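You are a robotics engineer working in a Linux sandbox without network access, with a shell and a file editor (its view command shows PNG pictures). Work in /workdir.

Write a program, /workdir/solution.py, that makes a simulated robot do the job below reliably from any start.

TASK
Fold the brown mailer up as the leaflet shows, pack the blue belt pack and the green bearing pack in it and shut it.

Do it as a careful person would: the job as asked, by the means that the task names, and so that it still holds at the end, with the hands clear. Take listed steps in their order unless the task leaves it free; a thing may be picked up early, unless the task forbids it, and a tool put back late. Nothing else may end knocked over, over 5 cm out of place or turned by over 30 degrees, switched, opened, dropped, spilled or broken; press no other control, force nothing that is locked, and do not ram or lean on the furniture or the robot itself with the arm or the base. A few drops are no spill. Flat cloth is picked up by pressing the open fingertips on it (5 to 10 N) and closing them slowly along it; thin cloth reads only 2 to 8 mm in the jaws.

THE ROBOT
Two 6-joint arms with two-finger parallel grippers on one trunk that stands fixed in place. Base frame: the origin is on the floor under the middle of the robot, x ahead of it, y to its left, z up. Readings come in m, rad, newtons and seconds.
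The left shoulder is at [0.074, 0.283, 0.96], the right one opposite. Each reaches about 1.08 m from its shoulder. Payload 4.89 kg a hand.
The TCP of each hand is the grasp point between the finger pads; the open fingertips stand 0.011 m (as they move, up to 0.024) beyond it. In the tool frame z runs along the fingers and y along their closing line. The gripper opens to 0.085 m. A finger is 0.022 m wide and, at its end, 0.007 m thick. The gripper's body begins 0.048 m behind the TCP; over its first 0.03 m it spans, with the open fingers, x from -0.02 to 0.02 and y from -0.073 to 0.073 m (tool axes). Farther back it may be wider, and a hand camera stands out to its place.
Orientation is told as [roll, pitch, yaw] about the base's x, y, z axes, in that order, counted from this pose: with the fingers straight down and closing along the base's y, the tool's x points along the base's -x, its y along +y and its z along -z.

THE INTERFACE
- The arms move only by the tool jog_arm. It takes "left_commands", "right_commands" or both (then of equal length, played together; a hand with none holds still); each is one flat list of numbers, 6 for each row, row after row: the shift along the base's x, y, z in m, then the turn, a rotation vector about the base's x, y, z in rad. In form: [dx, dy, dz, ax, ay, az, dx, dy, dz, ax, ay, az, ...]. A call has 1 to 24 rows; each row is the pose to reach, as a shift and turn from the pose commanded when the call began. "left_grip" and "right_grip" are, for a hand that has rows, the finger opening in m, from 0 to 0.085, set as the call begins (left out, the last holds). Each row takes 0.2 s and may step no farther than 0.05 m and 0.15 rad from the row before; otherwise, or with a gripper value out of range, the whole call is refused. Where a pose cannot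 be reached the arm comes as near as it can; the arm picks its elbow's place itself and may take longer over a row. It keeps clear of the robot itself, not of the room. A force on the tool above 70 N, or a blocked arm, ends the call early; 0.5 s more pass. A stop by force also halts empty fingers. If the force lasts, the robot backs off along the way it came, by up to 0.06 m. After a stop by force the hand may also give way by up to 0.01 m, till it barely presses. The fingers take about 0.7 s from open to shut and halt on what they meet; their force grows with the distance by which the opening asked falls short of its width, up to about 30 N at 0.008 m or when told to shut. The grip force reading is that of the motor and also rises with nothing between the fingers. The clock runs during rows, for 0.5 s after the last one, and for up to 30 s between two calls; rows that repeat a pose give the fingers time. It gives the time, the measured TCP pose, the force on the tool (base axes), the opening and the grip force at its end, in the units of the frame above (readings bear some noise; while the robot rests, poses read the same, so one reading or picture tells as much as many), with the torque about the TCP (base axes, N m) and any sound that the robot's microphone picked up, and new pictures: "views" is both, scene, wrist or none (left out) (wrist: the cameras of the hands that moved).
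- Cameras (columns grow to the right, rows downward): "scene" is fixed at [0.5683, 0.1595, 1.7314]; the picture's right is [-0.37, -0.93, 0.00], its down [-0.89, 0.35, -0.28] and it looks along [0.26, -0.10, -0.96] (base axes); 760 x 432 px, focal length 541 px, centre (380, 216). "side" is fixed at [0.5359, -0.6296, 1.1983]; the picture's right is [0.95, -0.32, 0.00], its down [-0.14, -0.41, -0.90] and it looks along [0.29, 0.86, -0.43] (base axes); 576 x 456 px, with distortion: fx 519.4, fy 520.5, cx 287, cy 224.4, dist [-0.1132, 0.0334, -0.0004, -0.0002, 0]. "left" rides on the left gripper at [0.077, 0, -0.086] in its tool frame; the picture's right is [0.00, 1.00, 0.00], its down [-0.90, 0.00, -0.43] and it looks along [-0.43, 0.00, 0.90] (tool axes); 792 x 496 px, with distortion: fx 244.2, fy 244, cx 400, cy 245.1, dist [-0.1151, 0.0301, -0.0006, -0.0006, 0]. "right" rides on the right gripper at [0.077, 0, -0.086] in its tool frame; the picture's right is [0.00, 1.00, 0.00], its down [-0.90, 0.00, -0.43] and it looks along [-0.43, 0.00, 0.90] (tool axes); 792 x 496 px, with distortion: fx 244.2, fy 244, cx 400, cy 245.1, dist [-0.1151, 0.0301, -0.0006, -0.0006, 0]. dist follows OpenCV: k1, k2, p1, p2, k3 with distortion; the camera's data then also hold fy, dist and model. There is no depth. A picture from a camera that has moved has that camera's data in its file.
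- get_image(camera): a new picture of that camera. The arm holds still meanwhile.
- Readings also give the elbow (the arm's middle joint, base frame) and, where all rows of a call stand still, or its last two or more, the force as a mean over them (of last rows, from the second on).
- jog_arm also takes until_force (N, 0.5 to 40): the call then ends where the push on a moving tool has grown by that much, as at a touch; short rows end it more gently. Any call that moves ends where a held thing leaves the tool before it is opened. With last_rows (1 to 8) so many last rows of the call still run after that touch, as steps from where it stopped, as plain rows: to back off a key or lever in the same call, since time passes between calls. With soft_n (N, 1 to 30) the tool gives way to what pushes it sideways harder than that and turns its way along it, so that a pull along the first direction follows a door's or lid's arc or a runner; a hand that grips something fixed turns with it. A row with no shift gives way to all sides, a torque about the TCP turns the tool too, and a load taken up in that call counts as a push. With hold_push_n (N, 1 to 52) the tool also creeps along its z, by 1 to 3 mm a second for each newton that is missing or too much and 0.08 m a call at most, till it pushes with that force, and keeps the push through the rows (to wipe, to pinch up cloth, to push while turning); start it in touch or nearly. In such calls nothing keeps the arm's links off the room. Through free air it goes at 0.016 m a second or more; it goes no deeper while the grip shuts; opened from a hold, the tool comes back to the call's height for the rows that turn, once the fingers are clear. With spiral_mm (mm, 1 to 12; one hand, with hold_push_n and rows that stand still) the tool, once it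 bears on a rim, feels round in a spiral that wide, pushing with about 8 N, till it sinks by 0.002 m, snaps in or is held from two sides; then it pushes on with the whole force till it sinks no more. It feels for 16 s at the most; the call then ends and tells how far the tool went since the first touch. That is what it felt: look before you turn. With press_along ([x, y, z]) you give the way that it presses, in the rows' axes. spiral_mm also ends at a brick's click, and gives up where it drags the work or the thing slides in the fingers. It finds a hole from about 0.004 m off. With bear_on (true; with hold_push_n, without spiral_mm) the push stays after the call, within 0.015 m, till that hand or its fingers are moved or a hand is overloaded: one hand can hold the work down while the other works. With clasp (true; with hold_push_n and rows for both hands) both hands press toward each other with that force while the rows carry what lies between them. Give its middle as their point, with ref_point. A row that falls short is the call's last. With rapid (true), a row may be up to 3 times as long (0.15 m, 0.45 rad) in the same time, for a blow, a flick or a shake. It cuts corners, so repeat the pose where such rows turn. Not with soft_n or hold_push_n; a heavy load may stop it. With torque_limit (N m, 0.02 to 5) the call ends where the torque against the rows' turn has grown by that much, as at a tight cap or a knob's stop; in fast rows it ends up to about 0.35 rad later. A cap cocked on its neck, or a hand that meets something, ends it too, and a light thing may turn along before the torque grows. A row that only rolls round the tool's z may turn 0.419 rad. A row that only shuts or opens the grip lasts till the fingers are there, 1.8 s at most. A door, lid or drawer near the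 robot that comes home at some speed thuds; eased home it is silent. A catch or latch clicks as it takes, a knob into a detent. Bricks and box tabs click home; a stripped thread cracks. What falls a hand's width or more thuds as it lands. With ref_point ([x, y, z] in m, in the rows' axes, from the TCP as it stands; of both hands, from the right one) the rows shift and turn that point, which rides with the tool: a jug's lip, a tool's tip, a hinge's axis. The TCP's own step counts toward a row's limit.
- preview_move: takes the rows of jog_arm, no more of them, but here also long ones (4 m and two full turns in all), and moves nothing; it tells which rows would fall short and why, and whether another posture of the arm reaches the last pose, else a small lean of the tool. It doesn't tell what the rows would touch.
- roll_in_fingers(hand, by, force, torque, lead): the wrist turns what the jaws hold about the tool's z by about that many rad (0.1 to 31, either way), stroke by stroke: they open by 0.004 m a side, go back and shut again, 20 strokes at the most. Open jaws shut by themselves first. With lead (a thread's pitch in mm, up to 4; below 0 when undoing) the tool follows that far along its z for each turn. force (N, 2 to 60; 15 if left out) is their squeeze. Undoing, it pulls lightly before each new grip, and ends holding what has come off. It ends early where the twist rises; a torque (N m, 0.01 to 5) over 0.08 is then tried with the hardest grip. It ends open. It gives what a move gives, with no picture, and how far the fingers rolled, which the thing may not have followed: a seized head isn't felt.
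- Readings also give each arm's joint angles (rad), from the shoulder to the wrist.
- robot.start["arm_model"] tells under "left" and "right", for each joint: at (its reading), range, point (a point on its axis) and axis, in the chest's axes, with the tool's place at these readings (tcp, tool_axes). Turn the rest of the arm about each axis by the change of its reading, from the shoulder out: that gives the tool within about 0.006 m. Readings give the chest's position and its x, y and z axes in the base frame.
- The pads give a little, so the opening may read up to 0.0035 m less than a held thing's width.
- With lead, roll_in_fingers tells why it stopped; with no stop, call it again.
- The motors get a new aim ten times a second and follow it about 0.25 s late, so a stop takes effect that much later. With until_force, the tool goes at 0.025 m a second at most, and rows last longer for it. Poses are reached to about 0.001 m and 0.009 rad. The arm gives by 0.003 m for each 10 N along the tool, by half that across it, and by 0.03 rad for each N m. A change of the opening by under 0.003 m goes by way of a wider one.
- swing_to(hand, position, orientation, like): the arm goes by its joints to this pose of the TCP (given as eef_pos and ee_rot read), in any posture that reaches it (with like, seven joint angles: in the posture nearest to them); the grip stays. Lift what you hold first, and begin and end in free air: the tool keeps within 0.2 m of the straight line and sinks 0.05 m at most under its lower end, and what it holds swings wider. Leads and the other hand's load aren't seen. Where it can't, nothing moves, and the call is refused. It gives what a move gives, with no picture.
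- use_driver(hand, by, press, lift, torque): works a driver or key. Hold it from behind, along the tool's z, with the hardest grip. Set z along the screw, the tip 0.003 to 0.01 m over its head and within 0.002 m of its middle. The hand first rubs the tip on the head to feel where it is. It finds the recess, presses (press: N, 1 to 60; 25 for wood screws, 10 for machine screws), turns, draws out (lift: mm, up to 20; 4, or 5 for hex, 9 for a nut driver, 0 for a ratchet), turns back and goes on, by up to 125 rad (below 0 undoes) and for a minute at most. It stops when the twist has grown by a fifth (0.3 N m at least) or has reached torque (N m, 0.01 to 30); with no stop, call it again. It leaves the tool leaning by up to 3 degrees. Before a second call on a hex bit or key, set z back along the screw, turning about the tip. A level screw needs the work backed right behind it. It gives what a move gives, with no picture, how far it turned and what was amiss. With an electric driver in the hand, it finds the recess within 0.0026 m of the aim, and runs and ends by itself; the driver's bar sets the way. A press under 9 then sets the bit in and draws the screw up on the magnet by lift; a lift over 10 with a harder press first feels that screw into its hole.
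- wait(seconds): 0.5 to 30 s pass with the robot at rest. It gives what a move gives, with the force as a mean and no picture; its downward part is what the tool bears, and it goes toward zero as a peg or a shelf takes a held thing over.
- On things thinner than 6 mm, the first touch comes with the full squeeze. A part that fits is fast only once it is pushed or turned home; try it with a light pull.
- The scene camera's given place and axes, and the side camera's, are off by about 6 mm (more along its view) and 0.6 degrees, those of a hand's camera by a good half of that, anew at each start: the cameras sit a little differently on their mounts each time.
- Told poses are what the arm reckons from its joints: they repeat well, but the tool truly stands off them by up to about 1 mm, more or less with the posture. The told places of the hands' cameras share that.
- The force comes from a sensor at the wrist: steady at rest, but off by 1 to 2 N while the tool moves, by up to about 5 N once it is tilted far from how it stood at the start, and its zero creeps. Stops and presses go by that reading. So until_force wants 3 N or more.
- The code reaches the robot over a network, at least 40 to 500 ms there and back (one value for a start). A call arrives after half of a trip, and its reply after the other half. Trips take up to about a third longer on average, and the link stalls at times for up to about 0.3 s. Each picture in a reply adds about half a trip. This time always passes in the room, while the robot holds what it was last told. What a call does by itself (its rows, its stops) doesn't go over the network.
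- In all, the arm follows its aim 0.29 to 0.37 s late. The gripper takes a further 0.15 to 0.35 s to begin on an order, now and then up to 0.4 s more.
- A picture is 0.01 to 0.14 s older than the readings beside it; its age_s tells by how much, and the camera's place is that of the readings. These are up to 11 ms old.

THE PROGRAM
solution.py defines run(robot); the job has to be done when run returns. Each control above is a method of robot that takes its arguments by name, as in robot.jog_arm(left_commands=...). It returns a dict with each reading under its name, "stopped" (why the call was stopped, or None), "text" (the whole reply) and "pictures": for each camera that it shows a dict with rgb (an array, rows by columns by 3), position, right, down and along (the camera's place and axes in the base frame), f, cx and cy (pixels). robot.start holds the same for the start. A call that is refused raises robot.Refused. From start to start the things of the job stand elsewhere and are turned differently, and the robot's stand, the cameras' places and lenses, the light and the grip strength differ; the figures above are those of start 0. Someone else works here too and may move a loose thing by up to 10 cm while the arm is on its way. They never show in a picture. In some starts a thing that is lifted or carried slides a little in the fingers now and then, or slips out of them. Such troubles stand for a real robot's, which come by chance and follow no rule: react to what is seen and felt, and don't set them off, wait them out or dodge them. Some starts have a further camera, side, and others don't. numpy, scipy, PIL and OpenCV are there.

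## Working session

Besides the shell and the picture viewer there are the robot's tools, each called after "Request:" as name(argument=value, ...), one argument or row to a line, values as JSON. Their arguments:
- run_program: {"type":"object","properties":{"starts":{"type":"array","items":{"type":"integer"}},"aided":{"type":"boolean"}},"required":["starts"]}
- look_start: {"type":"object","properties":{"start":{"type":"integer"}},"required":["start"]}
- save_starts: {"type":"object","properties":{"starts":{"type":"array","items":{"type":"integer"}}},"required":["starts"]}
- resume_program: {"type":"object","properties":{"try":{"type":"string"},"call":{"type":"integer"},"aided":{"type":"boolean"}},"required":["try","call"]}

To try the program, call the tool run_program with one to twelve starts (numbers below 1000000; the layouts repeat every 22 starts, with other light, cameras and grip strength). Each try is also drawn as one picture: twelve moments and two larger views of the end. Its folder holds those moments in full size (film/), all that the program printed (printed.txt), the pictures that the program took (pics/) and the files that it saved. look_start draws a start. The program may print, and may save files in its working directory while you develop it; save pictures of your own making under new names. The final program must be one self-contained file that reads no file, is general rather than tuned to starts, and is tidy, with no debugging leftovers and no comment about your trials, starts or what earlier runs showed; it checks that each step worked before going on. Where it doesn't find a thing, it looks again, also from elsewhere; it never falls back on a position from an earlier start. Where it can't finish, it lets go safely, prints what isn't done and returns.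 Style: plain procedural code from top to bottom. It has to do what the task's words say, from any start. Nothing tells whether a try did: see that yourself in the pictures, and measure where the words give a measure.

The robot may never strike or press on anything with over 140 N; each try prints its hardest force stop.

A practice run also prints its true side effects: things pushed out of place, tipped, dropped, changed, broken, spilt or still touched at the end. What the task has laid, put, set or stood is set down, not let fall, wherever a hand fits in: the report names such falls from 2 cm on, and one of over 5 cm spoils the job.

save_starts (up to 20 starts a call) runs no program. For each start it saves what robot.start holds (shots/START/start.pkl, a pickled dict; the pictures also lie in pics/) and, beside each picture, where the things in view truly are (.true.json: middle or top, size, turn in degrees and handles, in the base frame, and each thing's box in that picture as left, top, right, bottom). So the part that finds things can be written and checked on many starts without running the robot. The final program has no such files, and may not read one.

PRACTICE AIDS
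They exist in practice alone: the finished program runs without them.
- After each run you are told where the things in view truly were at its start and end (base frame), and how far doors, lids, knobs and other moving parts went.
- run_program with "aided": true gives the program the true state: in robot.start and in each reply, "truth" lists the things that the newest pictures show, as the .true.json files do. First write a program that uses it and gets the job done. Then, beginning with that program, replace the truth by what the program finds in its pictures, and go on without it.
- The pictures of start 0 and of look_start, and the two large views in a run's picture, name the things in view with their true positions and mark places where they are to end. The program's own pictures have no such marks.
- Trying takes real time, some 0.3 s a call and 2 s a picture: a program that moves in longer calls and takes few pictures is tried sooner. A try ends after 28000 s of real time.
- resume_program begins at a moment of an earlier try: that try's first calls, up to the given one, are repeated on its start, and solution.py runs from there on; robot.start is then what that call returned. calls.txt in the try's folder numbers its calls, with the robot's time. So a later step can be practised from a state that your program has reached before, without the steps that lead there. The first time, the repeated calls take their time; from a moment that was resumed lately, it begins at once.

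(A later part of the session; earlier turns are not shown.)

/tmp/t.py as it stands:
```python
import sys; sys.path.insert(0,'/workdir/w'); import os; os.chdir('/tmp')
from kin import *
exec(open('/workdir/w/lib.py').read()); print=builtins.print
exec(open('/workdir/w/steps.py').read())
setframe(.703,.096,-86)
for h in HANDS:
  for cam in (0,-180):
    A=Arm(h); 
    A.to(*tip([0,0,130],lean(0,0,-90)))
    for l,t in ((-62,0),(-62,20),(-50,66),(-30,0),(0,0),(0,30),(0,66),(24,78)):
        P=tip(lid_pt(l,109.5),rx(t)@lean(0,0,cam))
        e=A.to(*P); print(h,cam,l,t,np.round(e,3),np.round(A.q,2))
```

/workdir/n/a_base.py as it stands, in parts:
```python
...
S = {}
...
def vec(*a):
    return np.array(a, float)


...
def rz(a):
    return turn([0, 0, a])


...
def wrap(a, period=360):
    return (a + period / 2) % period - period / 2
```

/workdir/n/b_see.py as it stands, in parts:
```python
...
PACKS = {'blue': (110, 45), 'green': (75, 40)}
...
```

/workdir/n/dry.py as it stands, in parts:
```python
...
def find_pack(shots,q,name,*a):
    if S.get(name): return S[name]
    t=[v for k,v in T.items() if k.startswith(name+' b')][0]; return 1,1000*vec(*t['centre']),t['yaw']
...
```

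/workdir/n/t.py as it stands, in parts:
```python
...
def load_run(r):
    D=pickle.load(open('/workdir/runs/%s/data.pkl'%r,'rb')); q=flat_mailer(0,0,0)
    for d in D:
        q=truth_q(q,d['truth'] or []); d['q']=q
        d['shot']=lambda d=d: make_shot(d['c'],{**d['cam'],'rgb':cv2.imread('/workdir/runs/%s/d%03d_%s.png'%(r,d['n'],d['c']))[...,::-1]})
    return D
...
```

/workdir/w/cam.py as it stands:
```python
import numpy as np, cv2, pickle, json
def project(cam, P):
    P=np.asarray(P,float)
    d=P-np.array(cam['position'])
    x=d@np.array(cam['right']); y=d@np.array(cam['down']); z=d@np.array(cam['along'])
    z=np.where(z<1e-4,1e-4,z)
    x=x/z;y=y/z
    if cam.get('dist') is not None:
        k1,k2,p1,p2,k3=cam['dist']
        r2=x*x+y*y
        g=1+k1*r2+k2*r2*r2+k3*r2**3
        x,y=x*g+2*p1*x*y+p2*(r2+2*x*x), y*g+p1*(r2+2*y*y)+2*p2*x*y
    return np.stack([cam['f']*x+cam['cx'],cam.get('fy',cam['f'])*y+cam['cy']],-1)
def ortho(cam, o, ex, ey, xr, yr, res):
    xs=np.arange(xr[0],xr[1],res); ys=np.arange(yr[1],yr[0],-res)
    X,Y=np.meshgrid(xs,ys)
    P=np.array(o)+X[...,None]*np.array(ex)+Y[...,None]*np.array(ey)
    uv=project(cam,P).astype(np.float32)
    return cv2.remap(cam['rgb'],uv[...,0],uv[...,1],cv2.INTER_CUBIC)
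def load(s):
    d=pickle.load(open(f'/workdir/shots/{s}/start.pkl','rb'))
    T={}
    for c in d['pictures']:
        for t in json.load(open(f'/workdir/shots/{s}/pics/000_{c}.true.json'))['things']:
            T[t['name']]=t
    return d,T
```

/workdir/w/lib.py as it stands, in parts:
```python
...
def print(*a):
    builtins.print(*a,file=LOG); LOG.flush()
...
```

```bash
cd /workdir && ./lg 042_start2 'pack_both' 42 | cut -c1-150; ./lg 042_start6 'pack_both' 75 'LOOK|GRIP|PACK|stopped|carry' | cut -c1-150
```

```text
/workdir/runs/042_start2
== pack_both call 148 edge 65.4 0.5
   GRIP ['left', -180, 0, 0, 0, 45, 0, np.float64(59.57397399460109), True]
#149 299s pick_up L(-246.0 248.7 124.1) F(0 0 -0) w84.8 
   PACK blue 1 0.27 (-246 251) 60 true (-248 253 8) 60
#151 301s pick_up L(-245.9 251.0 40.0) F(0 1 0) w66.7 
   PACK blue 1 0.26 (-246 253) 60 true (-248 253 8) 60
#153 303s pick_up L(-246.3 253.3 8.0) F(0 0 0) w66.7 
#154 305s pick_up L(-246.3 253.2 3.5) F(0 0 0) w44.6 
#155 310s carry L(0.1 -0.1 78.3) F(-0 0 -0) w44.6 
#156 312s carry L(0.2 0.3 18.6) F(0 1 -0) w44.6 
#157 313s carry L(0.2 0.9 6.9) F(0 0 1) w43.9 TOUCH
#158 315s carry L(0.0 -0.2 8.9) F(-0 0 -1) w52.5 
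#159 319s carry L(-199.4 0.3 138.8) F(0 1 -0) w53.1 heard: thud
   LOOK #161 stow ok=1 a=0.81 (673 216 -61.4) off(-1.8 -0.9 -0.1 t0) front=85 back=88 lid=-54 lw=49 rw=51
   PACK blue 2 0.42 (-1 3) 1 true (-2 2 11) 0
#164 324s push_blue_back L(-1.0 -37.5 30.3) F(0 0 0) w0.0 
#165 326s push_blue_back L(-1.1 -37.3 9.3) F(0 0 0) w0.0 
#166 328s push_blue_back L(-1.5 -5.9 9.0) F(0 -0 -0) w0.0 
#167 330s push_blue_back L(-199.9 -0.4 135.1) F(1 0 -0) w0.0 
   LOOK #169 stow ok=1 a=0.75 (673 216 -61.4) off(-1.6 -1.0 -0.1 t0) back=88 lid=-54 lw=49
   PACK blue 2 0.41 (0 29) 1 true (-2 28 11) 0
   GRIP ['right', -180, 15, 0, 0, 40, 0, np.float64(34.429654822871385), False]
#172 334s pick_up R(379.5 80.0 123.1) F(-1 0 1) w85.1 
   PACK green 1 0.44 (406 98) 34 true (407 98 8) 34
#174 336s pick_up R(398.0 92.9 41.0) F(-1 0 0) w62.4 
   PACK green 1 0.41 (406 98) 34 true (407 98 8) 34
#176 338s pick_up R(405.0 97.2 9.8) F(-1 0 1) w62.4 
#177 340s pick_up R(405.8 97.7 5.9) F(-1 0 1) w39.9 
#178 342s carry R(224.7 25.0 16.0) F(-1 1 0) w39.9 
#179 343s carry R(224.7 24.8 17.9) F(-1 0 -0) w39.9 
#180 345s carry R(224.8 25.3 6.0) F(-0 0 1) w39.9 TOUCH
#181 347s carry R(224.5 25.1 7.2) F(-0 0 0) w47.9 
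#182 350s carry R(199.5 0.3 138.2) F(0 0 1) w47.9 
   LOOK #184 stow ok=1 a=0.73 (674 216 -61.5) off(-1.8 -1.2 -0.0 t0) lw=49 rw=51
   PACK green 2 0.47 (227 26) 34 true (226 26 8) 34
   GRIP ['right', -90, 0, 0, 0, 75, 0, np.float64(34.47776454349065), True]
#187 353s pick_up R(227.1 26.2 116.5) F(0 -0 1) w84.8 
   PACK green 1 0.30 (227 26) 34 true (226 26 8) 34
#189 355s pick_up R(226.9 26.1 38.8) F(0 1 0) w84.8 
   PACK green 1 0.22 (227 26) 34 true (226 26 8) 34
#191 357s pick_up R(227.2 26.1 6.9) F(-0 0 0) w84.8 
#192 360s pick_up R(227.3 26.1 3.4) F(-1 -0 1) w74.9 
Not done, the mailer is not packed and shut: the lid's left wing is outside.
/workdir/runs/042_start6
   GRIP ['left', -180, 0, 0, 0, 45, 0, np.float64(60.85702448601046), True]
   PACK blue 1 0.27 (-228 258) 61 true (-227 260 8) 62
   PACK blue 1 0.26 (-221 196) 61 true (-220 197 8) 60
   GRIP ['left', -180, 0, 0, 0, 45, 0, np.float64(60.85702448601046), True]
   PACK blue 1 0.25 (-221 196) 61 true (-220 197 8) 60
   PACK blue 1 0.24 (-221 196) 61 true (-220 197 8) 60
#161 375s carry L(-0.0 -0.1 78.0) F(-0 0 -1) w44.1 
#162 376s carry L(-0.0 0.1 17.9) F(1 0 0) w44.1 
#163 378s carry L(0.0 -0.1 6.6) F(1 0 1) w44.1 TOUCH
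#164 380s carry L(0.0 -0.3 8.3) F(0 0 -0) w52.1 
#165 385s carry L(-200.0 0.2 139.1) F(1 -0 -1) w52.7 heard: thud
   LOOK #167 stow ok=1 a=0.86 (665 113 -79.4) off(-0.3 0.9 0.2 t0) lid=-57 lw=45
   PACK blue 2 0.40 (1 4) 1 true (1 3 11) 0
   LOOK #175 stow ok=1 a=0.80 (666 113 -79.3) off(-0.5 0.9 0.1 t0) lw=45 rw=53(58)
   PACK blue 2 0.38 (1 28) -2 true (1 27 11) 0
   GRIP ['right', -180, 15, 0, 0, 40, 0, np.float64(16.31844385888178), False]
   PACK green 1 0.45 (308 220) 13 true (310 222 8) 14
   PACK green 1 0.45 (308 220) 13 true (310 222 8) 14
#184 415s carry R(224.6 25.2 16.1) F(1 0 -0) w39.9 
#185 416s carry R(224.7 25.1 18.1) F(1 0 -0) w39.9 
#186 418s carry R(224.5 25.6 6.3) F(0 -0 1) w39.9 TOUCH
#187 421s carry R(224.3 25.5 7.5) F(0 -0 1) w48.1 
#188 425s carry R(200.1 -0.1 137.6) F(0 0 0) w48.1 
   LOOK #190 stow ok=1 a=0.80 (665 114 -79.4) off(0.1 1.6 0.2 t0) lw=45 rw=53
   PACK green 2 0.45 (227 26) 13 true (228 27 8) 13
   GRIP ['right', -90, 0, 0, 0, 75, 0, np.float64(13.445770957566765), True]
   PACK green 1 0.45 (227 26) 13 true (228 27 8) 13
   PACK green 1 0.40 (227 26) 13 true (228 27 8) 13
#199 441s carry R(-0.7 -19.0 78.6) F(-0 -0 0) w74.8 
#200 443s carry R(-0.3 -18.6 18.1) F(-1 1 -0) w74.8 
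#201 445s carry R(-0.4 -18.6 6.7) F(0 1 1) w74.8 TOUCH
#202 447s carry R(-0.4 -18.6 9.7) F(-0 1 1) w82.7 
#203 450s carry R(199.7 0.3 147.0) F(-0 1 0) w82.7 
   LOOK #205 stow ok=1 a=0.79 (665 114 -79.5) off(0.1 1.5 0.3 t0) lw=45 rw=53
   PACK green 2 0.39 (-2 -18) -2 true (-0 -18 11) 0
   LOOK #240 crease_lid ok=1 a=0.85 (666 115 -79.1) off(-0.3 0.9 -0.1 t0)
   LOOK #261 is_shut ok=1 a=0.89 (664 116 -77.9) off(0.4 0.8 0.0 t0)
The mailer is folded, packed and shut.
```

```bash
cd /workdir && for s in 4 5 7 8 18 19; do ./lg 042_start$s 'pack_both' 75 'LOOK.*stow|GRIP|stopped.*tool' | cut -c1-130|grep -v "^The"; done; cat n/dry.py
```

```text
/workdir/runs/042_start4
   GRIP ['left', 0, 0, 0, 0, 45, 0, np.float64(-53.73549443108743), True]
   GRIP ['left', 0, 0, 0, 0, 45, 0, np.float64(-77.73549443108743), True]
   LOOK #164 stow ok=1 a=0.93 (676 70 -90.4) off(-0.7 -0.6 0.1 t0) lw=47 rw=51
   LOOK #172 stow ok=1 a=0.92 (676 70 -90.5) off(-0.8 -0.6 0.2 t0) lw=47 rw=51
   GRIP ['right', -90, 0, 0, 0, 75, 0, np.float64(-50.48676469963618), True]
   LOOK #187 stow ok=1 a=0.91 (675 69 -90.7) off(-1.2 -0.0 0.4 t0) lw=47 rw=51
/workdir/runs/042_start5
   GRIP ['left', 0, 0, 0, 0, 45, 0, np.float64(-28.691440059705542), True]
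   LOOK #163 stow ok=1 a=0.81 (678 145 -91.4) off(2.5 -0.8 0.2 t0) lw=47(51) rw=53
   LOOK #171 stow ok=1 a=0.82 (678 145 -91.3) off(2.4 -0.9 0.1 t0) lw=47(50) rw=53
   GRIP ['right', -90, 0, 0, 0, 75, 0, np.float64(-13.693386748785542), True]
   LOOK #186 stow ok=1 a=0.82 (677 142 -91.0) off(0.1 0.3 -0.2 t0) lw=47 rw=53
#237 486s shut_lid L(-20.9 -37.0 77.5) F(-0 -0 0) w70.0 stopped in row 3 (left hand): the held thing left the tool  >#238 off(-0.7
/workdir/runs/042_start7
   GRIP ['left', -180, 0, 0, 0, 45, 0, np.float64(52.631270628486334), True]
   LOOK #162 stow ok=1 a=0.93 (678 119 -91.5) off(0.3 -1.7 -0.3 t0) lw=44 rw=53(55)
   LOOK #170 stow ok=1 a=0.88 (678 120 -91.6) off(0.6 -1.6 -0.2 t0) lw=44 rw=53(55)
   GRIP ['right', -90, 0, 0, 0, 75, 0, np.float64(-85.36984912233328), True]
   LOOK #185 stow ok=1 a=0.90 (678 119 -91.6) off(0.4 -2.1 -0.2 t0) lw=44 rw=53
/workdir/runs/042_start8
   GRIP ['left', -180, 0, 0, 0, 45, 0, np.float64(-24.284374776232966), True]
   LOOK #161 stow ok=1 a=0.86 (672 164 -89.7) off(-0.9 1.0 -0.3 t0) lw=47 rw=50
   LOOK #169 stow ok=1 a=0.87 (672 164 -89.7) off(-0.9 1.0 -0.3 t0) lw=47 rw=50
   GRIP ['right', -90, 25, 0, 0, 75, 0, np.float64(26.6898279957), False]
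   LOOK #184 stow ok=1 a=0.74 (673 164 -89.6) off(-0.9 -0.0 -0.4 t0) lw=47 rw=50
   GRIP ['right', -90, 0, 0, 0, 75, 0, np.float64(23.554967863128013), True]
   LOOK #199 stow ok=1 a=0.83 (673 164 -89.8) off(-1.0 0.4 -0.2 t0) lw=47 rw=50
/workdir/runs/042_start18
   GRIP ['left', -180, 0, 0, 0, 45, 0, np.float64(77.13183751887573), True]
   LOOK #162 stow ok=1 a=0.87 (732 173 -88.4) off(0.8 -1.9 -1.0 t0) lw=48 rw=52(54)
   LOOK #170 stow ok=1 a=0.90 (732 173 -88.4) off(0.8 -1.9 -1.0 t0) lw=48 rw=52(55)
   GRIP ['right', 0, 33, 0, 23.5, 40, 0, np.float64(-70.60619204100487), False]
   LOOK #185 stow ok=1 a=0.74 (732 174 -88.7) off(1.9 -2.0 -0.7 t0) lw=48 rw=52
   GRIP ['right', -90, 0, 0, 0, 75, 0, np.float64(-70.30547404139088), True]
   LOOK #200 stow ok=1 a=0.78 (732 174 -88.7) off(1.8 -2.1 -0.7 t0) lw=48 rw=52
/workdir/runs/042_start19
   GRIP ['left', -180, 0, 0, 0, 45, 0, np.float64(14.9782312365042), True]
   LOOK #172 stow ok=1 a=0.93 (675 93 -89.9) off(-1.0 0.4 -0.1 t0) lw=47 rw=50
   LOOK #180 stow ok=1 a=0.92 (675 93 -90.0) off(-1.2 0.6 0.3 t0) lw=47 rw=50(53)
   GRIP ['right', 0, 25, 0, 23.5, 40, 0, np.float64(-57.02202255115026), False]
   LOOK #195 stow ok=1 a=0.90 (674 93 -89.9) off(-1.3 1.1 0.2 t0) lw=47 rw=50(52)
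   GRIP ['right', -90, 0, 0, 0, 75, 0, np.float64(-57.1037248692254), True]
   LOOK #210 stow ok=1 a=0.91 (674 93 -90.0) off(-1.2 1.2 0.3 t0) lw=47 rw=50(53)
# offline dry run of the new program: kinematics only, perception replaced by truth.  python3 n/dry.py 0,1,2
import sys,os,inspect,traceback; sys.path.insert(0,'/workdir/w'); os.chdir('/tmp')
from kin import Arm,Rot
import cam as C
for f in('a_base','b_see','c_move','d_steps'): exec(compile(open('/workdir/n/%s.py'%f).read(),f,'exec'))
SK={'jog_arm','move','go','both','<lambda>','set_grip','press','bear_down','ease_off','fold','<listcomp>'}
def caps(A):
    x,R,P,Ax=A.fk(A.q); w2=P[4]+Ax[4]*((P[5]-P[4])@Ax[4]); el=P[2]+Ax[1]*((P[1]-P[2])@Ax[1]); z=R[:,2]
    L=[(P[1],el,.06),(el,P[2],.06),(P[2],P[3],.045),(P[3]-.04*unit(P[4]-P[3]),P[4],.045),(P[4]-.05*unit(w2-P[4]),w2,.045),(w2-.05*z,x-.07*z,.042),(x-.09*z+.075*R[:,0],x-.09*z,.025),(x-.06*z-.05*R[:,1],x-.06*z+.05*R[:,1],.02)]
    t=np.linspace(0,1,7)[:,None]
    return np.vstack([a+(b-a)*t for a,b,r in L]),np.repeat([r for a,b,r in L],7)
def boxd(P,r,lo,hi): return (np.linalg.norm(np.maximum(np.maximum(lo-P,P-hi),0),axis=1)-r).min()
def clear(A,h):
    (P,r),(Q,q)=caps(A[h]),caps(A[OTHER[h]])
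    arm=(np.linalg.norm(P[:,None]-Q,axis=2)-r[:,None]-q).min()
    beam=min(boxd(P[14:],r[14:],vec(-.1,-.56,.9),vec(.165,.56,.96)),boxd(P[14:],r[14:],vec(-.05,-.05,0),vec(.05,.05,1.8)),boxd(P[14:],r[14:],P[0]*0+vec(0,-SIDE[h]*.42-.06,.96),vec(.12,-SIDE[h]*.42+.06,1.1)))
    c=vec(*LEAF['centre']); L=(P-c)@rz(LEAF['yaw']); sl=np.linspace(-1,1,9)
    leaf=min(boxd(L,r,vec(-.21,.075*t-.01,.142*t-.018),vec(.21,.075,.142*t+.018)) for t in sl)
    return arm,beam,leaf
class Fake:
    class Refused(Exception): pass
    def __init__(s,d):
        s.A={h:Arm(h) for h in HANDS}
        for h in HANDS: s.A[h].q=np.array(d[h+'_joint angles'])[[0,1,3,4,5,6]]
        s.c={h:(np.array(d[h+'_eef_pos']),Rot.from_euler('xyz',d[h+'_ee_rot']).as_matrix()@DOWN) for h in HANDS}
        s.w={h:.085 for h in HANDS}; s.bad={}; s.start=s.rep(); s.t=0; s.n=0; s.tt={}
    def rep(s,stopped=None,text=''):
        r=dict(stopped=stopped,text=text)
        for h in HANDS:
            p,R=s.c[h]; r[h+'_eef_pos']=p; r[h+'_ee_rot']=Rot.from_matrix(R@DOWN.T).as_euler('xyz'); r[h+'_force']=np.zeros(3); r[h+'_grip_width']=s.w[h]
        return r
    def jog_arm(s,**k):
        st=[f.function for f in inspect.stack(0)]; fn=[f for f in st if f not in SK][0]; s.n+=1; stopped=None; t0=s.t
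        for h in HANDS:
            if h+'_commands' not in k: continue
            w=k.get(h+'_grip',s.w[h]); assert 0<=w<=.085,(fn,w); s.w[h]=w; p0,Q=s.c[h]; rows=np.reshape(k[h+'_commands'],(-1,6)); assert 1<=len(rows)<=24
            if w==0: s.w[h]={'hold_ears':.005,'wrap_side':.01,'take_lid':.003,'pick_up':S.get('gw',0)/1000}.get(fn,0)
            d=np.diff(np.vstack([np.zeros(6),rows]),axis=0)
            if np.linalg.norm(d[:,:3],axis=1).max()>.05 or np.linalg.norm(d[:,3:],axis=1).max()>.15: print('  ROW TOO LONG',fn,np.linalg.norm(d[:,:3],axis=1).max(),np.linalg.norm(d[:,3:],axis=1).max())
            if 'until_force' in k and ('bear_down' in st or fn=='feel_table' or fn=='latch_side'): rows=rows[-1:]*.5; stopped='touch'
            s.t=t0+.2*len(rows)+.8+(np.linalg.norm(d[:,:3],axis=1).sum()/.025 if 'until_force' in k else 0)
            for row in rows:
                s.c[h]=(p0+row[:3],Rot.from_rotvec(row[3:]).as_matrix()@Q); e,a=s.A[h].to(*s.c[h],n=1); q=s.A[h].q
                if e>.002 and os.environ.get('V'): print('   far',fn,h,np.round(to_mailer(1000*s.c[h][0])),round(e*1000),round(reach_to_spare(h,(1000*s.c[h][0],s.c[h][1]))),np.round(q,2))
                b=s.bad.setdefault((fn,h[0]),[0,9,9,9,9,9,9,9]); b[0]=max(b[0],e*1000,a*300); b[1]=min(b[1],q[2]); b[2]=min(b[2],abs(np.sin(q[4])))
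                b[3]=min(b[3],np.minimum(q-s.A[h].rng[:,0],s.A[h].rng[:,1]-q)[[0,1,3,4,5]].min()); b[4]=min(b[4],s.A[h].fk(q)[2][3:,2].min()-.74); b[5:]=np.minimum(b[5:],clear(s.A,h))
        s.tt[fn]=s.tt.get(fn,0)+s.t-t0
        return s.rep(stopped,'click' if fn=='latch_side' else '')
def take(*c): return []
def best_angle(*a): return 90

def learn_card(*a): return True
if os.environ.get('X'): exec(os.environ['X'])
def find_blank():
    m=T['brown mailer']; S['mailer']=flat_mailer(m['centre'][0]*1000,m['centre'][1]*1000,m['yaw']); return None
def calibrate(s,h): return {**S['mailer'],'z':740.},1
def find_edge(s,q): return EDGE
def look(*h,**e):
    S['shots']=[]; S['mailer']={**S['mailer'],**{k.replace('_',' '):v for k,v in e.items()}}; return True
def find_pack(shots,q,name,*a):
    if S.get(name): return S[name]
    t=[v for k,v in T.items() if k.startswith(name+' b')][0]; return 1,1000*vec(*t['centre']),t['yaw']
_pb=push_blue_back
def push_blue_back(): _pb(); S['blue']=(1,to_base((0,27,16)),S['mailer']['yaw'])
_cg=choose_grip
def choose_grip(name):
    g=_cg(name); S['gw']=g and g['width']; print('  ',name,np.round(pack_place(name)[0][:2]),round(pack_place(name)[1]),g and [v if isinstance(v,str) else round(v) for v in g.values()]); return g
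for n in eval('[%s]'%sys.argv[1]):
    d,T=C.load(n); S.clear(); f=Fake(d); n%=22
    EDGE=(0,vec(600,10)) if n in(9,12) else (-90,vec(660 if n in(16,18) else 610,0))
    LEAF=T.get('mailer leaflet') or dict(centre=[1.12,.1,.883],yaw=-90); print('START',n)
    try: run(f)
    except Exception: traceback.print_exc()
    print('  t',round(f.t),'calls',f.n)
    for k,v in f.bad.items():
        o=[n+'=%.2f'%x for n,x,l in zip('far elbow wrist limit low arm beam leaf'.split(),v,(0,.25,.25,.1,.06,.02,.03,.02)) if (x>1 if n=='far' else x<l)]
        if o: print('    ',*k,*o)
    if len(sys.argv)>2: print({k:round(v) for k,v in f.tt.items()})
```

```bash
cd /workdir
python3 - <<'E'
import pickle,json
D=pickle.load(open('/workdir/runs/042_start16/data.pkl','rb'))
for t in D[-2]['truth']+D[-3]['truth']:
    if 'left inner' in t['name'] or 'left wall top' in t['name'] or t['name']=='brown mailer' or 'front wall' in t['name'] or 'blue' in t['name'] or 'leaflet' in t['name']: print(json.dumps(t))
E
./lg 042_start16 'roll_left' 26 | cut -c1-150; ./lg 042_start21 'latch_side' 10 | cut -c1-150;  ./lg 042_start4 'latch_side' 10 | cut -c1-150
```

```text
{"name": "brown mailer", "centre": [0.727, 0.173, 0.741], "size": [0.186, 0.113, 0.003], "yaw": -89.0, "tilt": 0, "foot_top_z": [0.74, 0.743]}
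{"name": "blue belt pack", "centre": [1.053, 0.487, 0.748], "size": [0.11, 0.045, 0.016], "yaw": -93.0, "tilt": 0, "foot_top_z": [0.74, 0.756]}
{"name": "brown mailer front wall", "centre": [0.668, 0.172, 0.77], "moves": "turns", "axis": [-0.02, 1.0, 0.0], "pivot": [0.671, 0.172, 0.741], "now": 84.9, "shut_open": [90.0, 0.0]}
{"name": "mailer leaflet", "centre": [1.171, 0.22, 0.883], "size": [0.42, 0.15, 0.285], "yaw": -90.0, "tilt": 0, "foot_top_z": [0.74, 1.025]}
{"name": "brown mailer", "centre": [0.727, 0.173, 0.741], "size": [0.186, 0.113, 0.003], "yaw": -89.0, "tilt": 0, "foot_top_z": [0.74, 0.743]}
{"name": "blue belt pack", "centre": [1.053, 0.487, 0.748], "size": [0.11, 0.045, 0.016], "yaw": -93.0, "tilt": 0, "foot_top_z": [0.74, 0.756]}
{"name": "brown mailer front wall", "centre": [0.668, 0.172, 0.77], "moves": "turns", "axis": [-0.02, 1.0, 0.0], "pivot": [0.671, 0.172, 0.741], "now": 84.9, "shut_open": [90.0, 0.0]}
{"name": "mailer leaflet", "centre": [1.171, 0.22, 0.883], "size": [0.42, 0.15, 0.285], "yaw": -90.0, "tilt": 0, "foot_top_z": [0.74, 1.025]}
/workdir/runs/042_start16
== roll_left call 93 edge 30.1 1.0
#94 193s wrap_side L(-221.1 -4.5 37.9) F(-0 1 -0) w59.6 
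#95 197s wrap_side L(-82.4 -4.1 47.1) F(-2 2 2) w59.6 
#96 198s wrap_side L(-75.0 -4.4 43.8) F(-3 0 5) w59.9 
#97 200s wrap_side L(-74.1 -4.2 43.7) F(-0 1 4) w56.3 
#98 201s wrap_side L(-76.8 -4.5 38.7) F(-1 2 4) w56.0 
#99 202s wrap_side L(-75.2 -4.3 36.0) F(1 0 2) w46.4 
#100 203s wrap_side L(-76.2 -4.2 27.1) F(-1 1 2) w46.4 
#101 205s wrap_side L(-75.5 -4.8 26.3) F(1 1 1) w42.5 
#102 206s wrap_side L(-79.1 -4.2 18.5) F(0 1 2) w42.5 
#103 208s wrap_side L(-78.6 -4.6 16.6) F(0 -0 0) w35.6 
#104 208s wrap_side L(-83.7 -4.5 14.4) F(-0 1 2) w35.6 
#105 210s wrap_side L(-83.9 -4.3 13.1) F(1 1 0) w22.9 
#106 212s wrap_side L(-89.7 -4.6 14.9) F(0 1 -0) w9.2 
#107 213s latch_side L(-89.4 -4.3 15.4) F(1 1 -1) w13.1 
#108 215s latch_side L(-89.4 33.8 34.9) F(-1 -0 -1) w13.1 
#109 217s latch_side L(-89.2 34.2 23.4) F(-2 1 1) w13.1 TOUCH
#110 219s latch_side L(-89.8 34.0 23.5) F(-3 0 -0) w9.2 
#111 221s pres/latch_side L(-89.6 34.1 23.1) F(-3 -0 23) w9.2 
#112 223s latch_side R(90.6 7.1 11.6) F(1 -1 -1) w23.9 
#113 226s pres/latch_side L(-89.7 34.1 20.6) F(-4 -0 45) w9.5 heard: click, click
#114 228s pres/latch_side L(-89.4 34.0 20.4) F(-3 1 9) w9.5 
#115 231s free_ears R(198.9 0.5 136.8) F(0 -0 -0) w23.9 
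   LOOK #116 roll_left ok=1 a=0.74 (689 152 -89.1) off(1.1 3.2 -0.7 t0) front=84(88) back=88(86) lid=-55(-52) lt=83(90) li=98(90) lw=46 rw=49
== roll_right call 116 edge 29.8 1.0
#117 235s lift_side R(187.3 -47.3 -23.0) F(1 -2 -1) w0.0 
Not done, the mailer is not packed and shut: a pose was out of reach.
/workdir/runs/042_start21
#107 214s latch_side L(-89.3 -4.3 15.7) F(2 -0 -2) w13.2 
#108 216s latch_side L(-89.3 33.7 35.0) F(2 -2 -1) w13.2 
#109 217s latch_side L(-88.8 33.3 23.5) F(1 -2 1) w13.2 TOUCH
#110 219s latch_side L(-89.5 33.6 23.7) F(1 -2 -0) w9.2 
#111 221s pres/latch_side L(-89.5 33.7 23.1) F(-0 -2 25) w9.2 
#112 223s latch_side R(91.5 8.4 9.5) F(-0 0 1) w24.0 
#113 226s pres/latch_side L(-89.3 33.0 19.5) F(1 1 44) w9.6 heard: click, click
#114 228s pres/latch_side L(-89.3 32.8 20.5) F(2 -3 7) w9.6 
#115 231s free_ears R(200.4 -0.5 136.0) F(-0 -0 -0) w24.0 
   LOOK #116 roll_left ok=1 a=0.79 (641 145 -90.7) off(-0.7 2.8 -0.2 t1) front=84(88) back=84 lid=-54(-50) lw=50(52) rw=53(56)
Not done, the mailer is not packed and shut: the green pack could not be laid in the box.
/workdir/runs/042_start4
#107 228s latch_side L(-88.6 -4.3 15.0) F(-0 0 -0) w13.1 
#108 230s latch_side L(-89.8 33.7 33.9) F(0 1 -1) w13.1 
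#109 232s latch_side L(-89.4 33.3 21.8) F(-0 1 1) w13.1 TOUCH
#110 234s latch_side L(-90.1 34.0 22.0) F(-0 0 2) w9.1 
#111 236s pres/latch_side L(-90.0 33.9 19.2) F(-2 -0 26) w9.7 heard: click, click
#112 238s latch_side R(89.5 5.5 9.5) F(-1 1 -2) w23.9 
#113 241s pres/latch_side L(-89.2 33.3 17.5) F(-0 1 45) w9.7 
#114 243s pres/latch_side L(-89.3 33.0 18.5) F(1 -0 9) w9.7 
#115 246s free_ears R(200.1 0.0 136.9) F(-0 -1 1) w23.9 
   LOOK #116 roll_left ok=1 a=0.85 (638 91 -91.1) off(-1.2 1.7 -0.2 t1) front=85 back=91 lid=-55 lw=47 rw=51(54)
The mailer is folded, packed and shut.
```

```bash
cd /workdir && cat > /tmp/M.py <<'E'
import cv2,numpy as np,sys
def M(fs,out='/tmp/a.png',sz=(792,496),n=2):
    ims=[cv2.resize(cv2.imread(f) if isinstance(f,str) else f,sz) for f in fs]
    while len(ims)%n: ims.append(ims[0]*0)
    cv2.imwrite(out,np.vstack([np.hstack(ims[i:i+n]) for i in range(0,len(ims),n)]))
if __name__=='__main__': M(['/workdir/runs/'+a for a in sys.argv[1:]],n=2 if len(sys.argv)<6 else 3,sz=(792,496) if len(sys.argv)<6 else (528,330))
E
cp /tmp/M.py n/M.py; python3 n/M.py 042_start21/d202_right.png 042_start21/d204_right.png 042_start2/d256_left.png 042_start2/d257_right.png
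```

```text
(no output)
```

View /tmp/a.png

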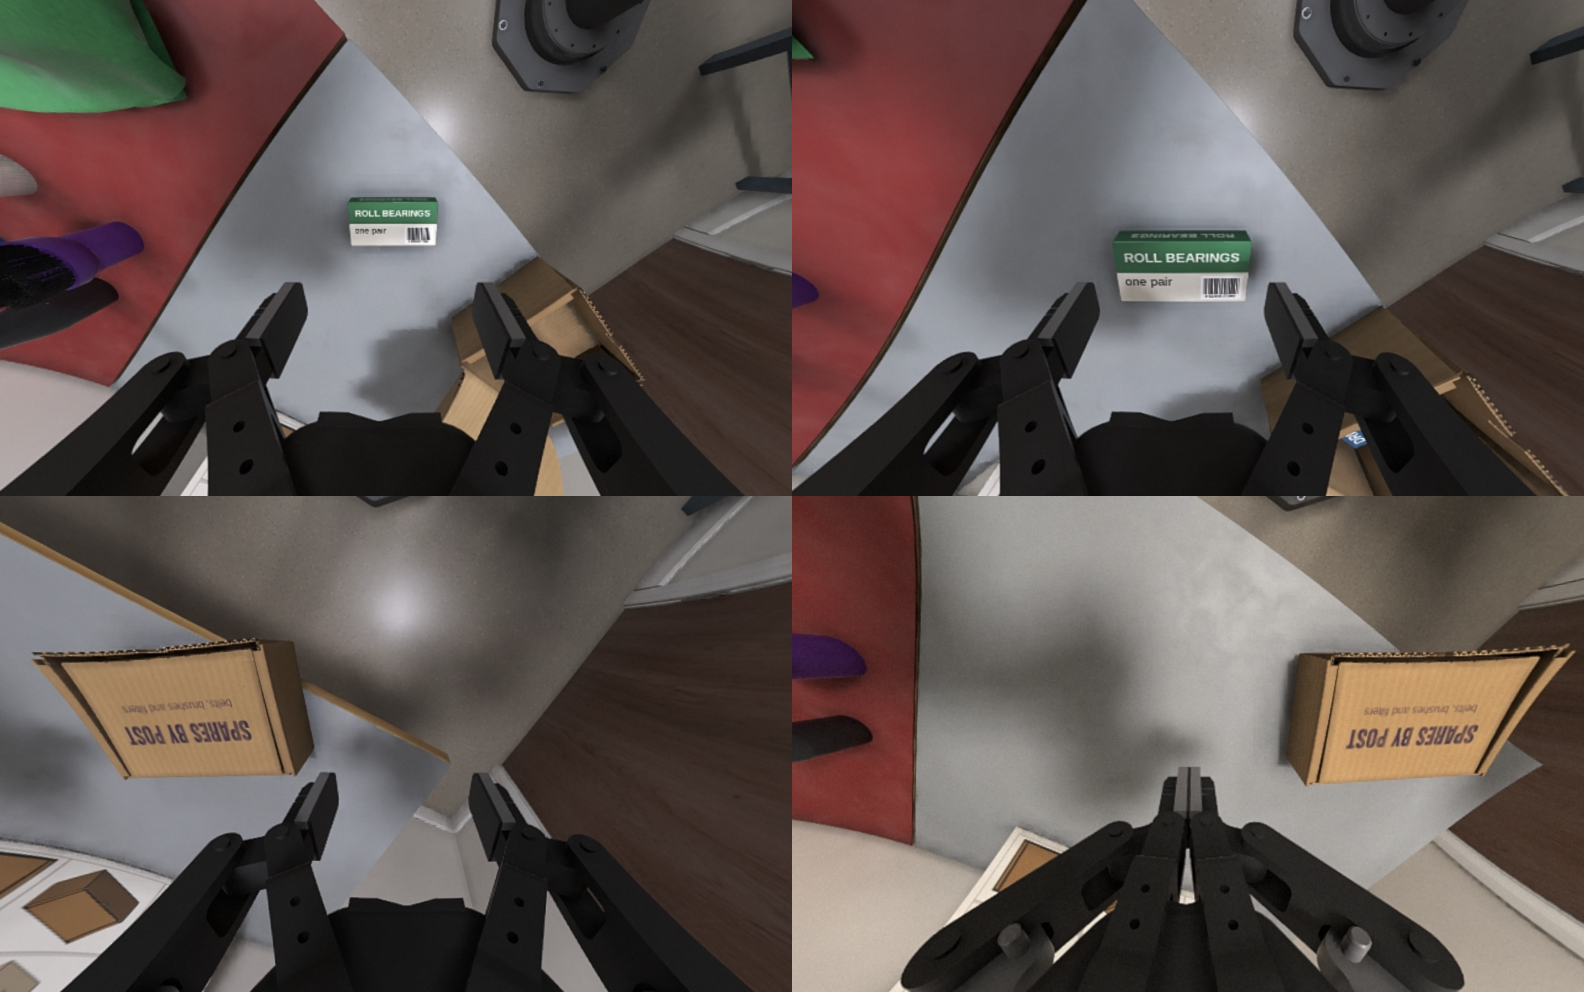

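```bash
cd /workdir && cat > n/tp.py <<'E'
# pack finder test on recorded runs
exec(open('/workdir/n/t.py').read())
import os
def cases():
    out=[]
    for r in sorted(glob.glob('/workdir/runs/04[1-9]_*')):
        r=r.split('/')[-1]; D=load_run(r)
        for d in D:
            if d['where'] in('spot_from_above','seek_pack') and d['c']!='scene' and d['truth']:
                for t in d['truth']:
                    for name in PACKS:
                        if t['name'].startswith(name+' b') and t['tilt']<3:
                            p=1000*vec(*t['centre']); c=1000*vec(*d['cam']['position'])
                            if np.linalg.norm((p-c)[:2])<(160 if d['where']=='spot_from_above' else 330): out.append((r,d,name,p,t['yaw']))
    return out
CS=cases(); print(len(CS))
import base64
def card(r):
    l=open('/workdir/runs/%s/states.txt'%r).read().split('\n')[-2].split(); s=pickle.loads(base64.b64decode(l[2]))
    for k in s:
        if isinstance(k,tuple): S[k]=s[k]
def test(show=4):
    E=[]
    for r,d,name,p,yaw in CS:
        card(r); d['sh']=d.get('sh') or d['shot']()
        f=find_pack([d['sh']],d['est'],name,p+vec(7,-5,0),60)
        if f is None: print('  none',r,d['n'],name,d['where']); continue
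        e=rz(-yaw)@(f[1]-p); E.append((e[0],e[1],wrap(f[2]-yaw,180),f[0]))
        if np.hypot(*e[:2])>show or abs(E[-1][2])>4: print('  ',r,d['n'],name,d['where'],np.round(E[-1],2))
    E=np.array(E); print('rms',np.sqrt((E**2).mean(0)),'min score',E[:,3].min())
if __name__=='__main__': test()
E
time python3 n/tp.py
```

```text
216
   041_start0 162 blue seek_pack [-45.88  -1.05  -1.     0.21]
   041_start0 163 green seek_pack [11.28 32.29 -4.    0.19]
   041_start0 176 blue seek_pack [49.09 -0.43 -1.    0.41]
   041_start0 177 blue seek_pack [49.09 -0.43 -1.    0.4 ]
   041_start0 177 green seek_pack [11.28 32.29 -4.    0.19]
   041_start0 185 green seek_pack [11.28 32.29 -4.    0.19]
   041_start0 187 green seek_pack [11.28 32.29 -4.    0.19]
   041_start0 192 green seek_pack [ 5.06  0.65 -1.    0.32]
   041_start0 206 blue seek_pack [53.08 -0.7  -4.    0.39]
   041_start0 207 blue seek_pack [49.09 -0.43 -4.    0.38]
   041_start11 163 blue seek_pack [30.31 18.21 88.    0.2 ]
   041_start11 182 blue seek_pack [53.07  1.15 -2.    0.41]
   041_start11 190 blue seek_pack [53.07  1.15 -2.    0.37]
   041_start11 191 blue seek_pack [49.07  1.29 -2.    0.4 ]
   041_start11 192 blue seek_pack [53.07  1.15 -2.    0.38]
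   041_start11 193 blue seek_pack [49.07  1.29 -2.    0.4 ]
   041_start11 201 blue seek_pack [53.07  1.15 -2.    0.38]
   041_start11 215 blue seek_pack [53.14  3.15 -2.    0.37]
   041_start3 162 blue seek_pack [46.99 -1.46  0.    0.25]
   041_start3 163 green seek_pack [-41.45  -3.4    4.     0.24]
   041_start3 167 blue seek_pack [48.99 -1.57 -3.    0.33]
   041_start3 168 green seek_pack [-41.45  -3.4    4.     0.24]
   041_start3 181 blue seek_pack [53.   -0.85  1.    0.38]
   041_start3 182 green seek_pack [-41.45  -3.4    4.     0.24]
   041_start3 189 blue seek_pack [52.98 -1.78 -3.    0.39]
   041_start3 190 green seek_pack [-41.45  -3.4    4.     0.24]
   041_start3 191 blue seek_pack [48.99 -1.57 -3.    0.39]
   041_start3 192 green seek_pack [-41.45  -3.4    4.     0.24]
   041_start3 196 blue seek_pack [48.99 -1.57 -3.    0.39]
   041_start3 210 blue seek_pack [52.98 -1.78 -3.    0.39]
   042_start16 155 blue spot_from_above [49.23 -1.57  1.    0.3 ]
   042_start16 162 blue spot_from_above [49.09 -0.43  3.    0.36]
   042_start16 164 blue spot_from_above [49.09 -0.43  0.    0.34]
   042_start18 163 blue seek_pack [-49.08  -4.14  -1.     0.38]
   042_start18 164 blue seek_pack [-47.05  -2.18  -1.     0.39]
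   042_start18 172 blue seek_pack [-49.07  -1.29  -2.     0.39]
   042_start18 187 blue seek_pack [-49.07  -1.29  -2.     0.4 ]
  none 042_start18 189 blue spot_from_above
  none 042_start18 191 blue spot_from_above
   042_start18 202 blue seek_pack [-47.01   0.64  -2.     0.4 ]
   042_start19 174 blue seek_pack [-49.     1.     0.     0.39]
   042_start19 182 blue seek_pack [-49.     3.     0.     0.39]
   042_start19 186 green spot_from_above [-5.82  0.31 -1.    0.42]
   042_start19 197 blue seek_pack [-49.     1.     0.     0.41]
   042_start19 212 blue seek_pack [-49.     3.     0.     0.41]
   042_start2 200 green seek_pack [-4.08 -1.17  1.    0.44]
   042_start21 161 blue seek_pack [49.01 -0.14  1.    0.4 ]
   042_start21 164 blue spot_from_above [49.04 -2.14  1.    0.32]
   042_start21 166 blue spot_from_above [49.04 -2.14  1.    0.31]
   042_start21 176 blue seek_pack [53.04 -2.07  1.    0.41]
   042_start21 177 blue seek_pack [49.01 -0.14  1.    0.42]
   042_start21 185 blue seek_pack [49.01 -0.14  1.    0.41]
   042_start21 200 blue seek_pack [49.01 -0.14  1.    0.4 ]
   042_start21 204 green spot_from_above [15.56  0.   -3.    0.26]
   042_start21 211 green spot_from_above [16.97 -1.41 -6.    0.26]
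   042_start21 218 green spot_from_above [16.97 -1.41 -6.    0.26]
   042_start21 225 green spot_from_above [14.14 -1.41 -3.    0.26]
   042_start21 232 green spot_from_above [12.73  0.   -3.    0.27]
   042_start21 239 green spot_from_above [18.38  0.   -3.    0.25]
   042_start21 246 green spot_from_above [18.38  0.   -3.    0.25]
   042_start21 253 green spot_from_above [15.56  0.   -3.    0.26]
   042_start21 260 green spot_from_above [16.97 -1.41 -6.    0.25]
   042_start4 165 blue seek_pack [49.04 -2.14  1.    0.39]
   042_start4 166 blue seek_pack [49.01 -0.14  1.    0.42]
  none 042_start4 166 green seek_pack
   042_start4 173 blue seek_pack [47.01 -0.18  1.    0.37]
   042_start4 174 blue seek_pack [49.01 -0.14  1.    0.4 ]
  none 042_start4 174 green seek_pack
   042_start4 188 blue seek_pack [49.01 -0.14  1.    0.37]
   042_start4 189 blue seek_pack [49.01 -0.14  1.    0.41]
   042_start5 164 blue seek_pack [-49.01   0.14   1.     0.36]
   042_start5 172 blue seek_pack [-49.01   0.14   1.     0.36]
   042_start5 173 blue seek_pack [-49.01   0.14   1.     0.39]
   042_start5 188 blue seek_pack [-49.01   0.14   1.     0.4 ]
   042_start6 176 blue seek_pack [49.05 -4.44 -5.    0.36]
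   042_start6 177 blue seek_pack [49.44 -2.48 -5.    0.36]
   042_start6 179 green spot_from_above [ 3.99  1.45 -1.    0.46]
   042_start6 191 blue seek_pack [49.05 -4.44 -5.    0.36]
   042_start6 206 blue seek_pack [49.05 -4.44 -8.    0.31]
   042_start7 163 blue seek_pack [48.94  2.71  2.    0.38]
   042_start7 164 blue seek_pack [48.94  2.71  2.    0.41]
   042_start7 171 blue seek_pack [48.94  2.71  2.    0.34]
   042_start7 172 blue seek_pack [48.94  2.71  2.    0.39]
   042_start7 187 blue seek_pack [48.94  2.71  2.    0.4 ]
   042_start8 163 blue seek_pack [5.   1.   0.   0.37]
   042_start8 175 green spot_from_above [ 0.61 -5.8  -1.    0.43]
   042_start8 186 blue seek_pack [-49.     1.     0.     0.41]
   042_start8 190 green spot_from_above [ 1.45 -3.99 -1.    0.43]
   042_start8 201 blue seek_pack [-49.     3.     0.     0.41]
   042_start8 201 green seek_pack [ 3.05 -2.95  1.    0.45]
rms [27.28  4.89  6.32  0.37] min score 0.1919938325881958
real	0m25.527s
user	0m23.147s
sys	0m2.186s
```

```bash
cd /workdir && ./lg 042_start19 '.' 45 | cut -c1-170
```

```text
/workdir/runs/042_start19
== survey call 0 
#2 3s survey L(-128.5 -104.4 171.0) F(-0 0 0) w0.0 R(162.2 -31.4 170.5) F(0 0 0) w0.0 
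#5 8s survey L(-128.6 -104.6 171.0) F(0 0 0) w0.0 R(162.6 -31.1 170.7) F(0 0 0) w0.0 
   PACK blue 5 0.30 (-271 180) 29 true (-271 181 11) 30
   PACK green 5 0.33 (178 376) -43 true (172 381 11) -42
== feel_table call 7 edge 116.2 -13.3
#8 15s reach_corners L(-153.0 72.0 111.2) F(-0 -1 1) w0.0 R(153.0 72.2 112.1) F(1 0 -0) w0.0 
   LOOK #10 reach_corners ok=1 a=0.90 (725 112 -103.7) off(-0.6 0.7 0.3 t0) back=-0
#11 18s reach_corners L(-152.9 71.7 16.2) F(-0 -0 1) w0.0 R(152.5 71.8 16.1) F(0 -1 0) w0.0 
   LOOK #13 reach_corners ok=1 a=0.82 (724 112 -103.7) off(-0.8 1.2 0.3 t0) back=-0
#14 21s feel_table L(-153.3 71.9 4.3) F(-0 -0 1) w0.0 TOUCH
#15 23s feel_table R(152.2 72.1 3.9) F(0 0 0) w0.0 TOUCH
== bring_to_edge call 15 edge 116.1 -13.3
#16 28s drag_blank L(-148.2 66.1 2.4) F(-0 0 0) w0.0 R(147.7 66.8 2.2) F(0 0 -0) w0.0 
#17 30s drag_blank L(-151.4 69.6 101.8) F(-0 0 -0) w0.0 R(150.8 69.5 102.0) F(1 -0 0) w0.0 
   LOOK #19 drag_blank ok=1 a=0.91 (636 112 -90.5) off(-0.2 1.6 0.2 t0) back=-0
#20 32s reach_corners L(-152.9 -72.1 110.4) F(-0 0 -0) w0.0 R(152.6 -71.7 110.2) F(0 0 0) w0.0 
   LOOK #22 reach_corners ok=1 a=0.84 (635 112 -90.6) off(-1.0 2.5 0.2 t0) front=-0 back=-0
#23 36s reach_corners L(-153.6 -72.0 14.5) F(0 0 0) w0.0 R(152.3 -72.4 14.0) F(1 -0 -0) w0.0 
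   LOOK #25 reach_corners ok=1 a=0.67 (635 112 -90.4) off(-0.7 2.0 0.1 t0) front=-0 back=-0
#26 38s bring_to_edge L(-153.5 -72.0 0.5) F(-0 0 0) w0.0 R(152.4 -71.9 0.1) F(0 -0 0) w0.0 
#27 41s drag_blank L(-148.2 -67.3 0.4) F(0 -0 -0) w0.0 R(147.5 -67.3 0.3) F(0 0 -0) w0.0 
#28 43s drag_blank L(-151.4 -70.3 99.9) F(0 -0 0) w0.0 R(150.1 -70.3 99.8) F(-0 0 -0) w0.0 
   LOOK #30 drag_blank ok=1 a=0.86 (639 111 -90.5) off(-1.3 2.1 0.1 t0) front=-0 back=-0
== fold_walls call 30 edge 31.3 -0.1
#31 48s raise_back_wall L(-175.5 174.7 67.1) F(-1 -0 2) w0.0 R(-1.0 -93.8 33.9) F(3 -1 -1) w60.5 
#32 50s raise_back_wall R(-0.7 -93.4 -14.9) F(4 -2 -0) w60.5 
#33 53s raise_back_wall L(-72.5 174.9 13.8) F(-1 -0 2) w0.0 
#34 55s raise_back_wall R(-0.2 -93.6 18.2) F(3 -2 -2) w60.5 
#35 57s raise_back_wall R(-10.8 -1.1 29.5) F(4 -2 -0) w60.5 
#36 58s bear/raise_back_wall R(-10.4 -1.1 17.5) F(4 -2 -0) w60.5 TOUCH
#37 60s pres/raise_back_wall R(-11.0 0.4 11.1) F(6 1 24) w61.7 
#38 64s raise_back_wall L(-71.9 -12.1 98.6) F(-0 1 2) w0.0 
#39 66s raise_back_wall L(-72.3 -26.4 86.5) F(5 22 30) w0.0 
#40 72s raise_back_wall L(-200.5 -0.8 135.1) F(-0 0 -0) w0.0 
#41 74s raise_back_wall L(-200.3 0.3 134.7) F(-0 -0 0) w0.0 
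#42 76s ease/raise_back_wall R(-10.9 -2.2 12.1) F(4 -2 -1) w64.5 
#43 79s raise_back_wall R(149.8 -144.5 109.0) F(3 -1 -1) w64.5 
   LOOK #44 fold_walls ok=1 a=0.88 (637 113 -90.3) off(0.6 1.5 -0.0 t0) front=-1 lbe=-3(1) lw=18
#45 83s hold_base L(-32.5 17.3 13.8) F(0 0 0) w40.0 
#46 85s bear/hold_base L(-32.6 17.2 3.0) F(0 0 2) w40.0 TOUCH
#47 87s pres/hold_base L(-31.7 17.4 2.4) F(-1 -6 25) w41.8 
#48 90s raise_front_wall R(62.2 -113.2 -22.3) F(3 -2 -1) w0.0 
#49 94s raise_front_wall R(61.6 -22.0 29.3) F(6 -10 11) w0.0 
#50 96s raise_front_wall R(61.5 -22.0 30.1) F(4 -8 2) w0.0 TOUCH
The mailer is folded, packed and shut.
```

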